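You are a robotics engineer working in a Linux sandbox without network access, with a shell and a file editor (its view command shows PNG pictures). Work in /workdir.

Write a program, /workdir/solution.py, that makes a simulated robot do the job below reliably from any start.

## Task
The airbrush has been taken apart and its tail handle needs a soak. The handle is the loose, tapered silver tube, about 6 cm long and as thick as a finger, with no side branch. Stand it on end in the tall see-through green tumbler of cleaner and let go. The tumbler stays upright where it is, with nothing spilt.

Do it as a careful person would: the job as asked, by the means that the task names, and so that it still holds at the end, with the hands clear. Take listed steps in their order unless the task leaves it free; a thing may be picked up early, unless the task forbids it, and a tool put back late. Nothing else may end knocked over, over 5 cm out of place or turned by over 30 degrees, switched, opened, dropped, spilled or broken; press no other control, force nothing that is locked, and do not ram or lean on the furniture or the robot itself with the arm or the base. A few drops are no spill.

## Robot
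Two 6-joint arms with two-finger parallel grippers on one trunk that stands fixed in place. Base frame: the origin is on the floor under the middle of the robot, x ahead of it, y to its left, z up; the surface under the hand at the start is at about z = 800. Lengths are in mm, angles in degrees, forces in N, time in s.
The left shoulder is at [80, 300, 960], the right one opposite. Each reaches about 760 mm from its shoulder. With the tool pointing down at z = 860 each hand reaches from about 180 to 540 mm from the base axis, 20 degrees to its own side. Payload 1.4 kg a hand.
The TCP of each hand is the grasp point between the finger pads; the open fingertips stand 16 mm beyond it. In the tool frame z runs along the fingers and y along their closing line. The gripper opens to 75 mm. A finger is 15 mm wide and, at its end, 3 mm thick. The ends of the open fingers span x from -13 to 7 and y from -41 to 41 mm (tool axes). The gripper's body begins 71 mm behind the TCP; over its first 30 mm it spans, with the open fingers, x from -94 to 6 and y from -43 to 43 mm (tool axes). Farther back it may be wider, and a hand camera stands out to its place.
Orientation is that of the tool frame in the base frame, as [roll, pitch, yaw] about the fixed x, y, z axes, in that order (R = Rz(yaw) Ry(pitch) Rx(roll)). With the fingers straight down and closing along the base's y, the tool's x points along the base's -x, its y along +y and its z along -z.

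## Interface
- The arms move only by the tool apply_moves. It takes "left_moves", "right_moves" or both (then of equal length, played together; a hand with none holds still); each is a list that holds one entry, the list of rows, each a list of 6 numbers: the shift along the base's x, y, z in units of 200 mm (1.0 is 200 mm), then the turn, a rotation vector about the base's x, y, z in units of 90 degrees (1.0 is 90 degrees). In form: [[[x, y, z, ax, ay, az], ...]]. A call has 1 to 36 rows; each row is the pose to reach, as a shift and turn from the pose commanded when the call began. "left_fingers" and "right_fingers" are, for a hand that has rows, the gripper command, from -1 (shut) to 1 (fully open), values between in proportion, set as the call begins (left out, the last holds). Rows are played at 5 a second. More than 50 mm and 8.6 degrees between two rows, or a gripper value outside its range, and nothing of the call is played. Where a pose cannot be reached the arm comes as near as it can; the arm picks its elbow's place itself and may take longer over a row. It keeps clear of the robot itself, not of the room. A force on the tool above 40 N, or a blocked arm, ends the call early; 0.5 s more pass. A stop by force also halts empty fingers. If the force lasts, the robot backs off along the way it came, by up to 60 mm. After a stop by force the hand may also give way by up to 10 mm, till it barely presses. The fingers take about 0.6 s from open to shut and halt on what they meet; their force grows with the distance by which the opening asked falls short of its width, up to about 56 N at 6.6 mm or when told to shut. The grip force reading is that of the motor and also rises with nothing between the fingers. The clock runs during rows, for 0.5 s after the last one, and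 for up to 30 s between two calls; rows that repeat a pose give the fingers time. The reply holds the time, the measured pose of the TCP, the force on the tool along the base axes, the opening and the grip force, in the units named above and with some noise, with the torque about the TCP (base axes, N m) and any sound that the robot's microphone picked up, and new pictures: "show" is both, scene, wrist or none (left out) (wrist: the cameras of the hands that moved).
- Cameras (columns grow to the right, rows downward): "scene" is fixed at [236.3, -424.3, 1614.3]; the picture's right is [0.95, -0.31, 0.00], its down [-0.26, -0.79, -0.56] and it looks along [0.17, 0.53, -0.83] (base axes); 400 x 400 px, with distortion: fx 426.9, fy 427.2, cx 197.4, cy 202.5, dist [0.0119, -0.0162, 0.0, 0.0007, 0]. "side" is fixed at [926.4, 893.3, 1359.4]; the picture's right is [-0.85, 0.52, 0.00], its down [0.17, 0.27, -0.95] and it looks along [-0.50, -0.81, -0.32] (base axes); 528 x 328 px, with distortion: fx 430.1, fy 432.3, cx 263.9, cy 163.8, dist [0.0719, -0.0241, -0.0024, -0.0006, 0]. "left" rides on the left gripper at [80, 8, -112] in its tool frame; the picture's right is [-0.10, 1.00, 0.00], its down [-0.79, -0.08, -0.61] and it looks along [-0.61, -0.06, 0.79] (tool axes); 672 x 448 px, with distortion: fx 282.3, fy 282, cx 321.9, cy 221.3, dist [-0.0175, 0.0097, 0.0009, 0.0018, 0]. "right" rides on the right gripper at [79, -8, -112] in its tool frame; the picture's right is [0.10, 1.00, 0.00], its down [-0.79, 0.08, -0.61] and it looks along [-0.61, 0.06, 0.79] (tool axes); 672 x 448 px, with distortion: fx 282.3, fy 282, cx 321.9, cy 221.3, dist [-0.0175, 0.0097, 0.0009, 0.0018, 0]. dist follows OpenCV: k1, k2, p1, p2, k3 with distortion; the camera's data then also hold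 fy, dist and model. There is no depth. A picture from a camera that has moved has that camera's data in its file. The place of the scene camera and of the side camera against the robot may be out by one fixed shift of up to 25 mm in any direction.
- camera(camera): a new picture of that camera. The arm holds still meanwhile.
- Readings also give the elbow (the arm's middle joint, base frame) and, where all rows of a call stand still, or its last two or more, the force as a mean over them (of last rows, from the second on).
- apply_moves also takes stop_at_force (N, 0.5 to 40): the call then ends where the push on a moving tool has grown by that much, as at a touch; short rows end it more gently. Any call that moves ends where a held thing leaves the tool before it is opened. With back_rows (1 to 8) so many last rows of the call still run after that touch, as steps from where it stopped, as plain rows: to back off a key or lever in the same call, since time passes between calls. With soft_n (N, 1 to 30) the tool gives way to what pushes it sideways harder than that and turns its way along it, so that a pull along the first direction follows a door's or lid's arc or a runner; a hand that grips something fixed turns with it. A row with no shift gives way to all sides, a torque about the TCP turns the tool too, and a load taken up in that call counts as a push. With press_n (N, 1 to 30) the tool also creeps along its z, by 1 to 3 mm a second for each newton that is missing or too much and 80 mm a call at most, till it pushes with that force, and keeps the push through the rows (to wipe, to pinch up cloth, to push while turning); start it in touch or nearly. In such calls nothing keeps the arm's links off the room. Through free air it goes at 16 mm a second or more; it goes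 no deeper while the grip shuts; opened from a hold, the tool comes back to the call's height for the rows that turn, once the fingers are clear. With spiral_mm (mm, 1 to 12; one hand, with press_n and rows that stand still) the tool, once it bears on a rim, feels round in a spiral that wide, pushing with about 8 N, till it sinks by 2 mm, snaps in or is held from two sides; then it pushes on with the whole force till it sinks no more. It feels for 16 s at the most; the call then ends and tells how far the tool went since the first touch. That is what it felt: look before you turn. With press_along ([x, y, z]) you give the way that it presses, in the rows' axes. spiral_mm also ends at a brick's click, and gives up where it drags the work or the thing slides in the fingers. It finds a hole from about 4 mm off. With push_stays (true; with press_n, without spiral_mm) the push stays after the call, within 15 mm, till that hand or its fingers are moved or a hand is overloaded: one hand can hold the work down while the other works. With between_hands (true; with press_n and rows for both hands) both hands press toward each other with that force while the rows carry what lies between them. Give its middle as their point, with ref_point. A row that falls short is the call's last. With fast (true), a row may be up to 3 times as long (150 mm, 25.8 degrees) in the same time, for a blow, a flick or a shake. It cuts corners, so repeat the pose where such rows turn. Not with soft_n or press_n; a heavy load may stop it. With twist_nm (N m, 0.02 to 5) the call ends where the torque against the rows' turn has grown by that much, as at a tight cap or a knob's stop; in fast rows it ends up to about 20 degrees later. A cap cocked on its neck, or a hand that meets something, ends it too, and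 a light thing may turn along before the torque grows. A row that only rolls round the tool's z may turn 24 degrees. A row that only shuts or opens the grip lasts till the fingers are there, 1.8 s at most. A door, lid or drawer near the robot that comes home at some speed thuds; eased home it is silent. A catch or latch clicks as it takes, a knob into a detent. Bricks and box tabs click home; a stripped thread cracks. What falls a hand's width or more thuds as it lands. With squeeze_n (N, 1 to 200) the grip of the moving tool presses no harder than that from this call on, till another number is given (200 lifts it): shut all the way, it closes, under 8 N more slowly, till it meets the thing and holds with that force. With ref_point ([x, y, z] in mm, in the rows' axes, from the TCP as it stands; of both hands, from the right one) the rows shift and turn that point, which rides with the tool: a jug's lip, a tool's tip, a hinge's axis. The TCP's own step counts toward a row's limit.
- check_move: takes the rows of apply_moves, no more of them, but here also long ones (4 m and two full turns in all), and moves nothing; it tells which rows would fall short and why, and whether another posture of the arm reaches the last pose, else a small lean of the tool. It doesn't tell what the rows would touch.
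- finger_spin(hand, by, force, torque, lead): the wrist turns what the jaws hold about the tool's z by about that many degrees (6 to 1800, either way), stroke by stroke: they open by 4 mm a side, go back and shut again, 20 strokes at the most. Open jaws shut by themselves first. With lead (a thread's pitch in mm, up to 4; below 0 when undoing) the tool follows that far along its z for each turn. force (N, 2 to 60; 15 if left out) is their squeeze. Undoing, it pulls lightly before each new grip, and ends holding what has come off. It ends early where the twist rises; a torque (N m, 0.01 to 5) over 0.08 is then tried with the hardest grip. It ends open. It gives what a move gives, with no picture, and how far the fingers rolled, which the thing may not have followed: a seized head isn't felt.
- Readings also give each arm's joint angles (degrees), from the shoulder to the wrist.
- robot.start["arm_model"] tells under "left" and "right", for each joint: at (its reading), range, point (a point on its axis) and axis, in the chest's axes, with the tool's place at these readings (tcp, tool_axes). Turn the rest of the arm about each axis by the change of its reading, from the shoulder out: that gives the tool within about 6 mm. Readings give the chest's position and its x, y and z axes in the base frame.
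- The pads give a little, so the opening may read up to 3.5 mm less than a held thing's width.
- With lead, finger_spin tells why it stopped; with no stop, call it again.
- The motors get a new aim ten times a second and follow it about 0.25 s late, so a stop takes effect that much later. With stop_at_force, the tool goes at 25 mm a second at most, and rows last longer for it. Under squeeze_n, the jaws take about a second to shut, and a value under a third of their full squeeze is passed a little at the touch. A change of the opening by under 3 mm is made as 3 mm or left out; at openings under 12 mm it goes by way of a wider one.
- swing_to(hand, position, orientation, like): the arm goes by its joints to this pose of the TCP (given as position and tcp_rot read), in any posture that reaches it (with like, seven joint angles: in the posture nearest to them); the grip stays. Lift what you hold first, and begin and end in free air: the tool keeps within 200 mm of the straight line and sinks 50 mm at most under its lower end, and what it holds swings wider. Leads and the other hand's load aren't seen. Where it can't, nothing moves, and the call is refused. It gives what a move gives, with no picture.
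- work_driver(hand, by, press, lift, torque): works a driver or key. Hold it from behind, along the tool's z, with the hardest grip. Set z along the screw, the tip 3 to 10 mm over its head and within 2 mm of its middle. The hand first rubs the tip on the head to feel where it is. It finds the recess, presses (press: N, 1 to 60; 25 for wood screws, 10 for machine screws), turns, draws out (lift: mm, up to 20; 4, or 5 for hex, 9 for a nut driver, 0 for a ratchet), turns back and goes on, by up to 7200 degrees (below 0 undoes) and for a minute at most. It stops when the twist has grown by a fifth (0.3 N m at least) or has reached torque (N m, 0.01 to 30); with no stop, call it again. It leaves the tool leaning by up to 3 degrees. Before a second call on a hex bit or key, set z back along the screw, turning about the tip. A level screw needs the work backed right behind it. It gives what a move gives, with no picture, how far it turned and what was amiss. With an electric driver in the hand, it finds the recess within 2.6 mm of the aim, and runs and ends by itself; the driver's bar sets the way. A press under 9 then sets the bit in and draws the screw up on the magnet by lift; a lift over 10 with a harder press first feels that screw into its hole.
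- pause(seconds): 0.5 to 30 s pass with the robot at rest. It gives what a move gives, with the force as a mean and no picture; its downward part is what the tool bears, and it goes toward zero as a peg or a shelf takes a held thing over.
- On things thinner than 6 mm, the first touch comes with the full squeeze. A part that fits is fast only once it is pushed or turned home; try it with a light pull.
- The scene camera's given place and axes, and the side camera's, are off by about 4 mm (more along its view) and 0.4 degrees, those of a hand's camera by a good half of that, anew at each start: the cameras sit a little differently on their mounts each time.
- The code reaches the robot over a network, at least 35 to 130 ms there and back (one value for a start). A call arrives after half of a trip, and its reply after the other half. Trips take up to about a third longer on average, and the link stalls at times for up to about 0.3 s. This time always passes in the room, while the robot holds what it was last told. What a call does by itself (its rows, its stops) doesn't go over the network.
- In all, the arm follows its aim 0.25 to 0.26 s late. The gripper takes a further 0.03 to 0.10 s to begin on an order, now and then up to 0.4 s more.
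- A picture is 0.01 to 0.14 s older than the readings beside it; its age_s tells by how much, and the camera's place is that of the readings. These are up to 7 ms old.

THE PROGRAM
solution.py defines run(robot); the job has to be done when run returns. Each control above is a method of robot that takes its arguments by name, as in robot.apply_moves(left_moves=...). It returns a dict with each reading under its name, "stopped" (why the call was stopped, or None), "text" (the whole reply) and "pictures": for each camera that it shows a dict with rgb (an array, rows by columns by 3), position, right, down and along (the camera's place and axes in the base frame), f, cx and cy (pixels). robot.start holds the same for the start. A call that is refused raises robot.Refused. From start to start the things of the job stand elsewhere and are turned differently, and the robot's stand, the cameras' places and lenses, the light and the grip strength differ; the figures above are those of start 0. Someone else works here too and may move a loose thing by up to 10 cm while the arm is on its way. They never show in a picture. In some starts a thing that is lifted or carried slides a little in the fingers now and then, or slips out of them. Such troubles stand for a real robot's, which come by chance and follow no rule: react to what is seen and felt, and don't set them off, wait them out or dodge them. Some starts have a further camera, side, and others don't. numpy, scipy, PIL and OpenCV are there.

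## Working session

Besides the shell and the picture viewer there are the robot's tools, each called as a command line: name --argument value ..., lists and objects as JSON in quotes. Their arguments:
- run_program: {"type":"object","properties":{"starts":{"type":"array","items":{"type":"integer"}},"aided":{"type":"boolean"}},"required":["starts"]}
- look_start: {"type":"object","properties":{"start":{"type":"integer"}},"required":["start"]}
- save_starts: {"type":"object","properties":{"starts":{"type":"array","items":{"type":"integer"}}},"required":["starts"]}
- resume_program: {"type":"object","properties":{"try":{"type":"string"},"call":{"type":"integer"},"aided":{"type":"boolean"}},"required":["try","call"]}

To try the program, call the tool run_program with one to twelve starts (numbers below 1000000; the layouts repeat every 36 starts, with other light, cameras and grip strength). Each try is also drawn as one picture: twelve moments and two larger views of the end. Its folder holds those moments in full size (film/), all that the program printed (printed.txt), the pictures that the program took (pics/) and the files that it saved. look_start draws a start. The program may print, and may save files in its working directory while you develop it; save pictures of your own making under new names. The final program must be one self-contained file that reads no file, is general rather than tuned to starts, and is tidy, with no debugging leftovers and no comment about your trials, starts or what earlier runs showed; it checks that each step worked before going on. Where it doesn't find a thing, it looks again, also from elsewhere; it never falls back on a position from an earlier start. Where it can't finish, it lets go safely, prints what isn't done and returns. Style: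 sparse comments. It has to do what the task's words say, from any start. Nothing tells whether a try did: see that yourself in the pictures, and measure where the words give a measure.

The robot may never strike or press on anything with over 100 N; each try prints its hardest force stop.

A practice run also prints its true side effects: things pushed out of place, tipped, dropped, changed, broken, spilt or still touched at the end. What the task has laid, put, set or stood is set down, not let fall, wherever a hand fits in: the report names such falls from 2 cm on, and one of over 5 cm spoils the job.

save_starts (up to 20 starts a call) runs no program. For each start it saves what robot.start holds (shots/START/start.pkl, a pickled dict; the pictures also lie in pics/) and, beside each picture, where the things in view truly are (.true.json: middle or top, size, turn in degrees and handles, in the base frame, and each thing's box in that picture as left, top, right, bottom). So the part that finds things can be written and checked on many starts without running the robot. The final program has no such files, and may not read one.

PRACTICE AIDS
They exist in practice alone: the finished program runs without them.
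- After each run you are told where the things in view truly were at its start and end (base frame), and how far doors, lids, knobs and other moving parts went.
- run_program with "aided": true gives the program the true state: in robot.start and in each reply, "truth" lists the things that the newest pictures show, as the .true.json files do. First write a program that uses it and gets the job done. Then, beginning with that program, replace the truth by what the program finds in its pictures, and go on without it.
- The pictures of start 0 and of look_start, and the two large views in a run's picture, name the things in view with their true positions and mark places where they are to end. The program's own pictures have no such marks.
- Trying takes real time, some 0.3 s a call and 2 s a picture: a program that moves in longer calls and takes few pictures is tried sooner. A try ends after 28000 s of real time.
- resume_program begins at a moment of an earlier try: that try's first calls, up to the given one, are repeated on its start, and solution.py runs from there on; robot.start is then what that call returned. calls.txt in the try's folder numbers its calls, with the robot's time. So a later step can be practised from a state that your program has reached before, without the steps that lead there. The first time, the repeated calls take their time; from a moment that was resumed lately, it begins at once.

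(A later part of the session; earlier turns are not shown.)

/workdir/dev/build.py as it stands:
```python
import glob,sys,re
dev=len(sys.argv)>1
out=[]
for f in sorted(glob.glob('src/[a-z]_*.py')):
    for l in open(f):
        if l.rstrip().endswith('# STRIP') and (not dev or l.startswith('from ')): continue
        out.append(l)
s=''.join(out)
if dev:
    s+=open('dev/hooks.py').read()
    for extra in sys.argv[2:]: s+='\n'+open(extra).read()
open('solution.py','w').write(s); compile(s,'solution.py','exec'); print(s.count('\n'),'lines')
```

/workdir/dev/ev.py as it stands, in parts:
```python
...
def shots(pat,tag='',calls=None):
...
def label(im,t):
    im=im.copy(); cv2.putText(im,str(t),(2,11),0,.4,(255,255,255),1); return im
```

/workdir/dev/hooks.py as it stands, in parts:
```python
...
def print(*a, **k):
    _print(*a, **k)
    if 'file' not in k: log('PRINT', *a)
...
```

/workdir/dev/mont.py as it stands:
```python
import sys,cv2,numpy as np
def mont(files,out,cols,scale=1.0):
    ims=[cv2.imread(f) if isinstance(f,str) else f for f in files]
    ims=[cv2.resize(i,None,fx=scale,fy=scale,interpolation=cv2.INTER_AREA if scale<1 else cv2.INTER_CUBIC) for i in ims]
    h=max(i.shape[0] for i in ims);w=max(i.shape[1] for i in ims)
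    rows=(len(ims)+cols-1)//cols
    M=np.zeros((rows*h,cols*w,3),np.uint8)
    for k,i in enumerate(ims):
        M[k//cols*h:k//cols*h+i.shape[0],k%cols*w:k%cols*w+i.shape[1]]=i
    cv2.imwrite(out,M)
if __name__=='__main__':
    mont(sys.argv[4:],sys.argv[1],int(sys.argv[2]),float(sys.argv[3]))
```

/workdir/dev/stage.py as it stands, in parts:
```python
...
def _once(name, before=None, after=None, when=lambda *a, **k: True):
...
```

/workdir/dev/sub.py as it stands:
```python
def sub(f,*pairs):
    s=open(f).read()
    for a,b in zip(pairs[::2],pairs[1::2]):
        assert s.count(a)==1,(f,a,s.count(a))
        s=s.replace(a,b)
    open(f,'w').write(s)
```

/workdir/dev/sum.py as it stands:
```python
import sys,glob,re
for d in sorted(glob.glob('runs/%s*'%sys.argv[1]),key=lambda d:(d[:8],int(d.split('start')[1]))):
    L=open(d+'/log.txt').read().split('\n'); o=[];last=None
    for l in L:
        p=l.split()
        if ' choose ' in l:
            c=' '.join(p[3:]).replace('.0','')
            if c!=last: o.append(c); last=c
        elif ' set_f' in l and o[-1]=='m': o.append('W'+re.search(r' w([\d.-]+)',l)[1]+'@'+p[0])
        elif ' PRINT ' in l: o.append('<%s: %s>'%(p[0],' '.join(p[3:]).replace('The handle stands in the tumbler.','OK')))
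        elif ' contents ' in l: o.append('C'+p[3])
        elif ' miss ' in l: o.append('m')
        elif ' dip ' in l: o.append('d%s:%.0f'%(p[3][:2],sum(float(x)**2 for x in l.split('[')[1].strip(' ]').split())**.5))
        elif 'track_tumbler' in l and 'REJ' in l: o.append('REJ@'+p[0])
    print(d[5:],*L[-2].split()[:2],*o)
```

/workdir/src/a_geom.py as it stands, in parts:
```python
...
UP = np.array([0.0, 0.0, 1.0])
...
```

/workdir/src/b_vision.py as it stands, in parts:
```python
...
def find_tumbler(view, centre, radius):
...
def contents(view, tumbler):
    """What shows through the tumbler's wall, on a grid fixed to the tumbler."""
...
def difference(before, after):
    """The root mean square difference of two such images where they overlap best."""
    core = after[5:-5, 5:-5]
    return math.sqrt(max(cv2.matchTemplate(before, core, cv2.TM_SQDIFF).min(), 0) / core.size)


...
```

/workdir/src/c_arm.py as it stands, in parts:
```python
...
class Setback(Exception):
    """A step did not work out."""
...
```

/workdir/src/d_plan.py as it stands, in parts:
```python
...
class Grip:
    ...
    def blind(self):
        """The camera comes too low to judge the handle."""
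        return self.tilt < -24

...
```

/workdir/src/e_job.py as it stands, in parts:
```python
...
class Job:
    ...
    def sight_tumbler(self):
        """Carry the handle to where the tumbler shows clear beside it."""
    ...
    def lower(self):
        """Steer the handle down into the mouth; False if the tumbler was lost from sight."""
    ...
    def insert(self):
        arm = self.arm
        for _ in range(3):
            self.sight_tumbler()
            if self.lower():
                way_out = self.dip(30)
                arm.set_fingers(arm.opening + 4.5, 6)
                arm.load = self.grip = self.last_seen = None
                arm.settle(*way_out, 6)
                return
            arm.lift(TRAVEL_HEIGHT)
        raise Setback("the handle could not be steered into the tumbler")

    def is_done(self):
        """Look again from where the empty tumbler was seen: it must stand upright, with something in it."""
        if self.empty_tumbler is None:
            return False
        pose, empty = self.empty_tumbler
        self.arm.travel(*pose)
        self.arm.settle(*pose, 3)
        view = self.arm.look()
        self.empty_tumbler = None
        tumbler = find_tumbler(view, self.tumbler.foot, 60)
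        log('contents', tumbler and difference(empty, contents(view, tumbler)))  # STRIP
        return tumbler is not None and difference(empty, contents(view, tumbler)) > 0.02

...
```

run_program --starts '[72,74,76]' --aided true

```text
start 72: the program ran to its end; ended at 488 s after 202 calls; force stops 0; side effects: none; picture: runs/020_start72/film.png
truly, at the start (base frame, mm): airbrush handle middle [480.0, -106.0, 805.0], turned 0.0 degrees; rinse tumbler middle [511.0, 71.0, 846.0], turned 109.0 degrees; air valve middle [686.0, 169.0, 806.0], turned 51.0 degrees; needle case middle [734.0, 245.0, 808.0], turned 69.0 degrees; needle guide middle [729.0, 161.0, 803.0], turned -174.0 degrees; airbrush body middle [706.0, 103.0, 808.0], turned 101.0 degrees; needle spring middle [742.0, 153.0, 803.0], turned 8.0 degrees; airbrush trigger middle [758.0, 182.0, 807.0], turned -90.0 degrees; needle cap middle [754.0, 168.0, 803.0], turned -90.0 degrees; sculpting spatula middle [739.0, -127.0, 802.0], turned -84.0 degrees; nozzle head middle [753.0, 153.0, 804.0], turned -169.0 degrees; wooden clay tool middle [724.0, -99.0, 805.0], turned -94.0 degrees; steel pick middle [731.0, -117.0, 803.0], turned -85.0 degrees; pliers handle middle [754.0, -148.0, 806.0], turned to -0.0 degrees (shut 0.0, open 28.0); pliers middle [747.0, -163.0, 805.0], turned -73.0 degrees; blank toy head middle [680.0, -585.0, 914.0], turned -90.0 degrees
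truly, at the end (base frame, mm): airbrush handle middle [516.0, 77.0, 835.0], turned -162.0 degrees; rinse tumbler middle [511.0, 71.0, 846.0], turned 109.0 degrees; blank toy head middle [680.0, -585.0, 914.0], turned -90.0 degrees; blank vinyl toy middle [680.0, -585.0, 855.0], turned -90.0 degrees; turntable plate middle [680.0, -585.0, 819.0], turned to 0.0 degrees (shut 0.0, open 360.0); painting turntable middle [680.0, -585.0, 807.0], turned -90.0 degrees; air valve middle [686.0, 169.0, 806.0], turned 51.0 degrees
truly, parts that move: pliers handle turns from 0 (shut) to 28 (open) degrees: -0 at the start, -0 to -0 on the way, -0 at the end; turntable plate turns from 0 (shut) to 360 (open) degrees: 0 at the start, 0 to 0 on the way, 0 at the end
STAGED
Setback: the handle is no longer where it lay.
Setback: the handle is no longer where it lay.
Setback: the handle is no longer where it lay.
The handle stands in the tumbler.

start 74: the program ran to its end; ended at 102 s after 46 calls; force stops 0; side effects: none; picture: runs/020_start74/film.png
truly, at the start (base frame, mm): airbrush handle middle [580.0, -106.0, 805.0], turned 0.0 degrees; rinse tumbler middle [446.0, 0.0, 846.0], turned -85.0 degrees; top drawer middle [568.0, -450.0, 537.0], slid to 0.0 (shut 0.0, open 315.0); air valve middle [786.0, 169.0, 806.0], turned 51.0 degrees; needle case middle [834.0, 245.0, 808.0], turned 69.0 degrees
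truly, at the end (base frame, mm): airbrush handle middle [452.0, 4.0, 835.0], turned 134.0 degrees; rinse tumbler middle [446.0, 0.0, 846.0], turned -85.0 degrees
truly, parts that move: top drawer slides from 0 (shut) to 315 (open) mm: 0 at the start, 0 to 0 on the way, 0 at the end; pliers handle turns from 0 (shut) to 28 (open) degrees: -0 at the start, -0 to -0 on the way, -0 at the end
STAGED shift
STAGED drop
Setback: the handle has slipped out.
The handle stands in the tumbler.

start 76: the program ran to its end; ended at 224 s after 100 calls; force stops 0; side effects: none; picture: runs/020_start76/film.png
truly, at the start (base frame, mm): airbrush handle middle [580.0, -106.0, 805.0], turned 0.0 degrees; rinse tumbler middle [478.0, 61.0, 846.0], turned 131.0 degrees; top drawer middle [568.0, -450.0, 537.0], slid to 0.0 (shut 0.0, open 315.0); air valve middle [786.0, 169.0, 806.0], turned 51.0 degrees; spring guide middle [806.0, 153.0, 805.0], turned 9.0 degrees; needle case middle [834.0, 245.0, 808.0], turned 69.0 degrees
truly, at the end (base frame, mm): airbrush handle middle [484.0, 66.0, 835.0], turned 77.0 degrees; rinse tumbler middle [478.0, 61.0, 846.0], turned 131.0 degrees
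truly, parts that move: top drawer slides from 0 (shut) to 315 (open) mm: 0 at the start, 0 to 0 on the way, 0 at the end; pliers handle turns from 0 (shut) to 28 (open) degrees: -0 at the start, -0 to -0 on the way, -0 at the end
STAGED
The handle stands in the tumbler.
```

```bash
cd /workdir && python3 dev/sum.py 020
```

```text
020_start72 202 487.5 stage-right [ 34 180 -20 0] m m <45: STAGED> right [13 0 28 0] left [ 13 -6 28 -10] right [ 34 180 -20 0] right [ 34 180 -20 8] <72: Setback: the handle is no longer where it lay.> right [ 34 0 -20 0] <82: Setback: the handle is no longer where it lay.> left [ 34 0 12 -22] right [ 34 180 -20 8] <111: Setback: the handle is no longer where it lay.> right [ 34 0 -20 0] left [ 34 0 12 -22] right [ 34 180 -20 8] m W10.1@153 right [13 0 28 0] m W8.1@180 d75:6 d75:5 d30:2 d6:2 dNo:3 C0.08 <202: OK>
020_start74 46 101.6 right [13 0 28 0] m W8.1@23 <25: STAGED shift> d75:9 d75:7 d30:3 <39: STAGED drop> <40: Setback: the handle has slipped out.> C0.27 <46: OK>
020_start76 100 224.0 stage-right [ 34 180 -44 0] m <28: STAGED> right [13 0 28 0] right [ 34 180 -44 0] m W10.6@45 right [13 0 28 0] m W8.1@74 d75:5 d75:7 d75:1 d30:4 d6:1 dNo:2 C0.07 <100: OK>
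```

```bash
cd /workdir && cat > dev/t9.py <<'E'
from ev import *
from d_plan import *
ims=[]
def c(x):
    v=x['view']; t=find_tumbler(v,x['T']['rinse tumbler']-46*UP if x['T'] else v.position*[1,1,0]+800*UP,200); return contents(v,t)
def pair(a,b,name):
    A,B=c(a),c(b); d=difference(A,B); print(name,a['start'],a['call'],b['call'],'%.3f'%d,'moved %.0f'%np.linalg.norm(a['position']-b['position']))
    im=np.nan_to_num(np.hstack([A,B])-np.nanmedian(A),nan=-1); ims.append(label(cv2.cvtColor(np.clip(im*200+128,0,255).astype(np.uint8),cv2.COLOR_GRAY2BGR),'%s %d %.3f'%(name,a['start'],d)))
for r,calls in (('013_start16',[20,46]),('013_start39',[22,58]),('013_start47',[20,101])):
    pair(*shots('runs/'+r,'',calls),'null')
for d in sorted(glob.glob('runs/'+sys.argv[1])):
    last=None
    for x in shots(d):
        if 'sight_tumbler' in x['tag']: last=x
        if 'is_done' in x['tag']:
            A=x['T'].get('airbrush handle'); pair(last,x,'in' if not x['T'] or (A is not None and A[2]>820) else 'null')
mont(ims,'view/a.png',8,1.4)
E
python3 dev/t9.py '0[12][6-90]*'
```

```text
null 16 20 46 0.057 moved 18
null 39 22 58 0.038 moved 6
null 47 20 101 0.028 moved 9
in 79 26 66 0.118 moved 4
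in 81 82 100 0.065 moved 3
in 83 20 40 0.066 moved 2
in 87 20 42 0.083 moved 2
in 79 20 60 0.120 moved 8
in 79 21 48 0.111 moved 5
in 81 66 81 0.058 moved 2
in 73 59 80 0.116 moved 2
in 74 97 116 0.078 moved 2
in 77 23 39 0.071 moved 2
in 86 88 110 0.074 moved 2
in 72 184 201 0.079 moved 3Traceback (most recent call last):
  File "/workdir/dev/t9.py", line 16, in <module>
    A=x['T'].get('airbrush handle'); pair(last,x,'in' if not x['T'] or (A is not None and A[2]>820) else 'null')
                                     ~~~~^^^^^^^^^^^^^^^^^^^^^^^^^^^^^^^^^^^^^^^^^^^^^^^^^^^^^^^^^^^^^^^^^^^^^^^
  File "/workdir/dev/t9.py", line 7, in pair
    A,B=c(a),c(b); d=difference(A,B); print(name,a['start'],a['call'],b['call'],'%.3f'%d,'moved %.0f'%np.linalg.norm(a['position']-b['position']))
             ~^^^
  File "/workdir/dev/t9.py", line 5, in c
    v=x['view']; t=find_tumbler(v,x['T']['rinse tumbler']-46*UP if x['T'] else v.position*[1,1,0]+800*UP,200); return contents(v,t)
                                                                                                                      ~~~~~~~~^^^^^
  File "/workdir/src/b_vision.py", line 264, in contents
    points = (tumbler.foot - view.position + height[..., None] * UP
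              ^^^^^^^^^^^^
AttributeError: 'NoneType' object has no attribute 'foot'
```

View /workdir/view/a.png

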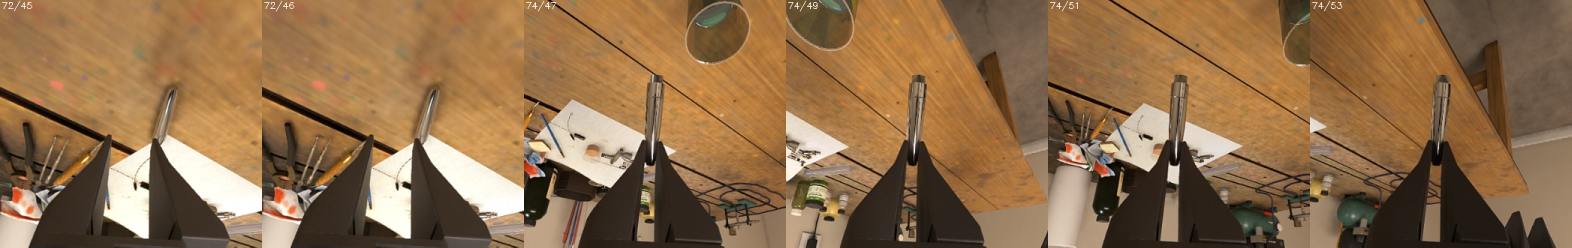

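```bash
cd /workdir && PYTHONPATH=dev python3 - <<'E'
from sub import sub
sub('src/e_job.py','''            self.sight_tumbler()
            if self.lower():''','''            expected = self.tumbler.foot
            self.sight_tumbler()
            if np.linalg.norm(self.tumbler.foot - expected) > 35:
                self.sight_tumbler()
            if self.lower():''','contents(view, tumbler)) > 0.02','contents(view, tumbler)) > 0.045')
sub('src/d_plan.py','''        """The camera comes too low to judge the handle."""
        return self.tilt < -24''','''        """The camera comes too low to be sure of seeing the handle."""
        return self.tilt < -10''')
sub('dev/t9.py','''; return contents(v,t)''','''; return None if t is None else contents(v,t)''','''A,B=c(a),c(b); d=''','''A,B=c(a),c(b)
    if A is None or B is None: print('no fit',a['start']); return
    d=''')
E
cat > dev/p1.py <<'E'
def _fail(job): raise Setback('staged')
import collections
PLAN = collections.defaultdict(lambda: ["_once('lower', _fail)"])
E
python3 dev/build.py dev dev/stage.py dev/p1.py
```

```text
1208 lines
```

run_program --starts '[111,124,119,121]' --aided true

```text
start 111: the program ran to its end; ended at 181 s after 77 calls; force stops 0; side effects: none; picture: runs/021_start111/film.png
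truly, at the start (base frame, mm): airbrush handle middle [530.0, -106.0, 805.0], turned 0.0 degrees; rinse tumbler middle [588.0, -54.0, 846.0], turned -89.0 degrees; air valve middle [736.0, 169.0, 806.0], turned 51.0 degrees; chuck nut middle [764.0, 175.0, 804.0], turned 179.0 degrees; needle case middle [784.0, 245.0, 808.0], turned 69.0 degrees; spring guide middle [756.0, 153.0, 805.0], turned 9.0 degrees; top drawer middle [518.0, -450.0, 537.0], slid to 0.0 (shut 0.0, open 315.0); airbrush body middle [756.0, 103.0, 808.0], turned 101.0 degrees; needle guide middle [779.0, 161.0, 803.0], turned -174.0 degrees; sculpting spatula middle [789.0, -127.0, 802.0], turned -84.0 degrees; wooden clay tool middle [774.0, -99.0, 805.0], turned -94.0 degrees; airbrush trigger middle [808.0, 182.0, 807.0], turned -90.0 degrees; steel pick middle [781.0, -117.0, 803.0], turned -85.0 degrees; nozzle head middle [803.0, 153.0, 804.0], turned -169.0 degrees; blank toy head middle [730.0, -585.0, 914.0], turned -90.0 degrees; blank vinyl toy middle [730.0, -585.0, 855.0], turned -90.0 degrees
truly, at the end (base frame, mm): airbrush handle middle [595.0, -49.0, 835.0], turned -164.0 degrees; rinse tumbler middle [588.0, -54.0, 846.0], turned -89.0 degrees
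truly, parts that move: top drawer slides from 0 (shut) to 315 (open) mm: 0 at the start, 0 to 0 on the way, 0 at the end; pliers handle turns from 0 (shut) to 28 (open) degrees: -0 at the start, -0 to -0 on the way, -0 at the end; turntable plate turns from 0 (shut) to 360 (open) degrees: 0 at the start, 0 to 0 on the way, 0 at the end
Setback: staged.
The handle stands in the tumbler.

start 124: the program ran to its end; ended at 182 s after 79 calls; force stops 0; side effects: none; picture: runs/021_start124/film.png
truly, at the start (base frame, mm): airbrush handle middle [530.0, -106.0, 805.0], turned 0.0 degrees; rinse tumbler middle [611.0, -1.0, 846.0], turned 139.0 degrees; air valve middle [736.0, 169.0, 806.0], turned 51.0 degrees; spring guide middle [756.0, 153.0, 805.0], turned 9.0 degrees; needle case middle [784.0, 245.0, 808.0], turned 69.0 degrees; top drawer middle [518.0, -450.0, 537.0], slid to 0.0 (shut 0.0, open 315.0); airbrush body middle [756.0, 103.0, 808.0], turned 101.0 degrees; needle guide middle [779.0, 161.0, 803.0], turned -174.0 degrees; sculpting spatula middle [789.0, -127.0, 802.0], turned -84.0 degrees; wooden clay tool middle [774.0, -99.0, 805.0], turned -94.0 degrees; nozzle head middle [803.0, 153.0, 804.0], turned -169.0 degrees; steel pick middle [781.0, -117.0, 803.0], turned -85.0 degrees; blank toy head middle [730.0, -585.0, 914.0], turned -90.0 degrees; blank vinyl toy middle [730.0, -585.0, 855.0], turned -90.0 degrees; pliers handle middle [804.0, -148.0, 806.0], turned to -0.0 degrees (shut 0.0, open 28.0); pliers middle [797.0, -163.0, 805.0], turned -73.0 degrees
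truly, at the end (base frame, mm): airbrush handle middle [617.0, 1.0, 835.0], turned 127.0 degrees; rinse tumbler middle [611.0, -1.0, 846.0], turned 139.0 degrees
truly, parts that move: top drawer slides from 0 (shut) to 315 (open) mm: 0 at the start, 0 to 0 on the way, 0 at the end; pliers handle turns from 0 (shut) to 28 (open) degrees: -0 at the start, -0 to -0 on the way, -0 at the end; turntable plate turns from 0 (shut) to 360 (open) degrees: 0 at the start, 0 to 0 on the way, 0 at the end
Setback: staged.
The handle stands in the tumbler.

start 119: the program ran to its end; ended at 178 s after 78 calls; force stops 0; side effects: none; picture: runs/021_start119/film.png
truly, at the start (base frame, mm): airbrush handle middle [480.0, -106.0, 805.0], turned 0.0 degrees; rinse tumbler middle [557.0, -30.0, 846.0], turned 64.0 degrees; air valve middle [686.0, 169.0, 806.0], turned 51.0 degrees; needle case middle [734.0, 245.0, 808.0], turned 69.0 degrees; needle guide middle [729.0, 161.0, 803.0], turned -174.0 degrees; airbrush body middle [706.0, 103.0, 808.0], turned 101.0 degrees; top drawer middle [468.0, -450.0, 537.0], slid to 0.0 (shut 0.0, open 315.0); sculpting spatula middle [739.0, -127.0, 802.0], turned -84.0 degrees; wooden clay tool middle [724.0, -99.0, 805.0], turned -94.0 degrees; steel pick middle [731.0, -117.0, 803.0], turned -85.0 degrees; pliers handle middle [754.0, -148.0, 806.0], turned to -0.0 degrees (shut 0.0, open 28.0); pliers middle [747.0, -163.0, 805.0], turned -73.0 degrees; blank toy head middle [680.0, -585.0, 914.0], turned -90.0 degrees; blank vinyl toy middle [680.0, -585.0, 855.0], turned -90.0 degrees; turntable plate middle [680.0, -585.0, 819.0], turned to 0.0 degrees (shut 0.0, open 360.0); painting turntable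 middle [680.0, -585.0, 807.0], turned -90.0 degrees
truly, at the end (base frame, mm): airbrush handle middle [562.0, -26.0, 835.0], turned -139.0 degrees; rinse tumbler middle [557.0, -30.0, 846.0], turned 64.0 degrees; blank toy head middle [680.0, -585.0, 914.0], turned -90.0 degrees; blank vinyl toy middle [680.0, -585.0, 855.0], turned -90.0 degrees; turntable plate middle [680.0, -585.0, 819.0], turned to 0.0 degrees (shut 0.0, open 360.0); painting turntable middle [680.0, -585.0, 807.0], turned -90.0 degrees; air valve middle [686.0, 169.0, 806.0], turned 51.0 degrees
truly, parts that move: top drawer slides from 0 (shut) to 315 (open) mm: 0 at the start, 0 to 0 on the way, 0 at the end; pliers handle turns from 0 (shut) to 28 (open) degrees: -0 at the start, -0 to -0 on the way, -0 at the end; turntable plate turns from 0 (shut) to 360 (open) degrees: 0 at the start, 0 to 0 on the way, 0 at the end
Setback: staged.
The handle stands in the tumbler.

start 121: the program ran to its end; ended at 203 s after 87 calls; force stops 0; side effects: none; picture: runs/021_start121/film.png
truly, at the start (base frame, mm): airbrush handle middle [480.0, -6.0, 805.0], turned 0.0 degrees; rinse tumbler middle [478.0, 159.0, 846.0], turned 91.0 degrees; air valve middle [686.0, 269.0, 806.0], turned 51.0 degrees; spring guide middle [706.0, 253.0, 805.0], turned 9.0 degrees; chuck nut middle [714.0, 275.0, 804.0], turned 179.0 degrees; airbrush body middle [706.0, 203.0, 808.0], turned 101.0 degrees; blank toy head middle [680.0, -485.0, 914.0], turned -90.0 degrees; blank vinyl toy middle [680.0, -485.0, 855.0], turned -90.0 degrees; needle guide middle [729.0, 261.0, 803.0], turned -174.0 degrees; needle case middle [734.0, 345.0, 808.0], turned 69.0 degrees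; small plastic cup middle [717.0, 148.0, 816.0], turned -90.0 degrees; big cleaning brush middle [689.0, 70.0, 804.0], turned -4.0 degrees; paper towel middle [725.0, 169.0, 803.0], its own corners [[600.0, 306.0, 800.0], [597.0, 52.0, 800.0], [849.0, 23.0, 800.0], [844.0, 290.0, 833.0]], 100% lying open; nozzle head middle [753.0, 253.0, 804.0], turned -169.0 degrees; airbrush trigger middle [758.0, 282.0, 807.0], turned -90.0 degrees; small cleaning brush middle [674.0, 83.0, 803.0], turned -51.0 degrees
truly, at the end (base frame, mm): airbrush handle middle [483.0, 164.0, 835.0], turned 136.0 degrees; rinse tumbler middle [478.0, 159.0, 846.0], turned 91.0 degrees; blank toy head middle [680.0, -485.0, 914.0], turned -90.0 degrees; blank vinyl toy middle [680.0, -485.0, 855.0], turned -90.0 degrees; turntable plate middle [680.0, -485.0, 819.0], turned to 0.0 degrees (shut 0.0, open 360.0); painting turntable middle [680.0, -485.0, 807.0], turned -90.0 degrees; air valve middle [686.0, 269.0, 806.0], turned 51.0 degrees; spring guide middle [706.0, 253.0, 805.0], turned 9.0 degrees; chuck nut middle [714.0, 275.0, 804.0], turned 179.0 degrees; needle case middle [734.0, 345.0, 808.0], turned 69.0 degrees; airbrush body middle [706.0, 203.0, 808.0], turned 101.0 degrees; needle guide middle [729.0, 261.0, 803.0], turned -174.0 degrees
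truly, parts that move: pliers handle turns from 0 (shut) to 28 (open) degrees: -0 at the start, -0 to -0 on the way, -0 at the end; turntable plate turns from 0 (shut) to 360 (open) degrees: 0 at the start, 0 to 0 on the way, 0 at the end
Setback: staged.
The handle stands in the tumbler.
```

```bash
cd /workdir && python3 dev/sum.py 021; python3 dev/t9.py '0[12][6-901]*' | tail -12
```

```text
021_start111 77 180.9 right [13 0 28 0] m m W8.4@25 <29: Setback: staged.> C0.02 m W8.4@55 d75:5 d75:4 d30:3 d6:1 dNo:1 C0.07 <77: OK>
021_start119 78 178.4 right [13 0 28 0] m W8.0@19 <23: Setback: staged.> C0.01 m W8.4@53 d75:3 d75:9 d75:4 d30:2 d6:2 dNo:1 C0.07 <78: OK>
021_start121 87 203.2 right [13 0 28 0] m W8.4@18 <22: Setback: staged.> C0.01 m W7.9@55 d75:14 d75:11 d75:5 d30:8 d30:3 d6:2 dNo:2 C0.10 <87: OK>
021_start124 79 182.2 right [13 0 28 0] m W8.6@19 <23: Setback: staged.> C0.01 m W8.3@57 d75:4 d75:5 d30:2 d6:1 dNo:1 C0.08 <79: OK>
in 86 88 110 0.074 moved 2
in 72 184 201 0.079 moved 3
no fit 74
in 76 78 99 0.072 moved 3
null 111 29 42 0.017 moved 2
in 111 59 76 0.066 moved 3
null 119 23 36 0.011 moved 1
in 119 57 77 0.069 moved 3
null 121 22 37 0.008 moved 3
in 121 60 86 0.097 moved 2
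null 124 23 36 0.012 moved 3
in 124 61 78 0.077 moved 2
```

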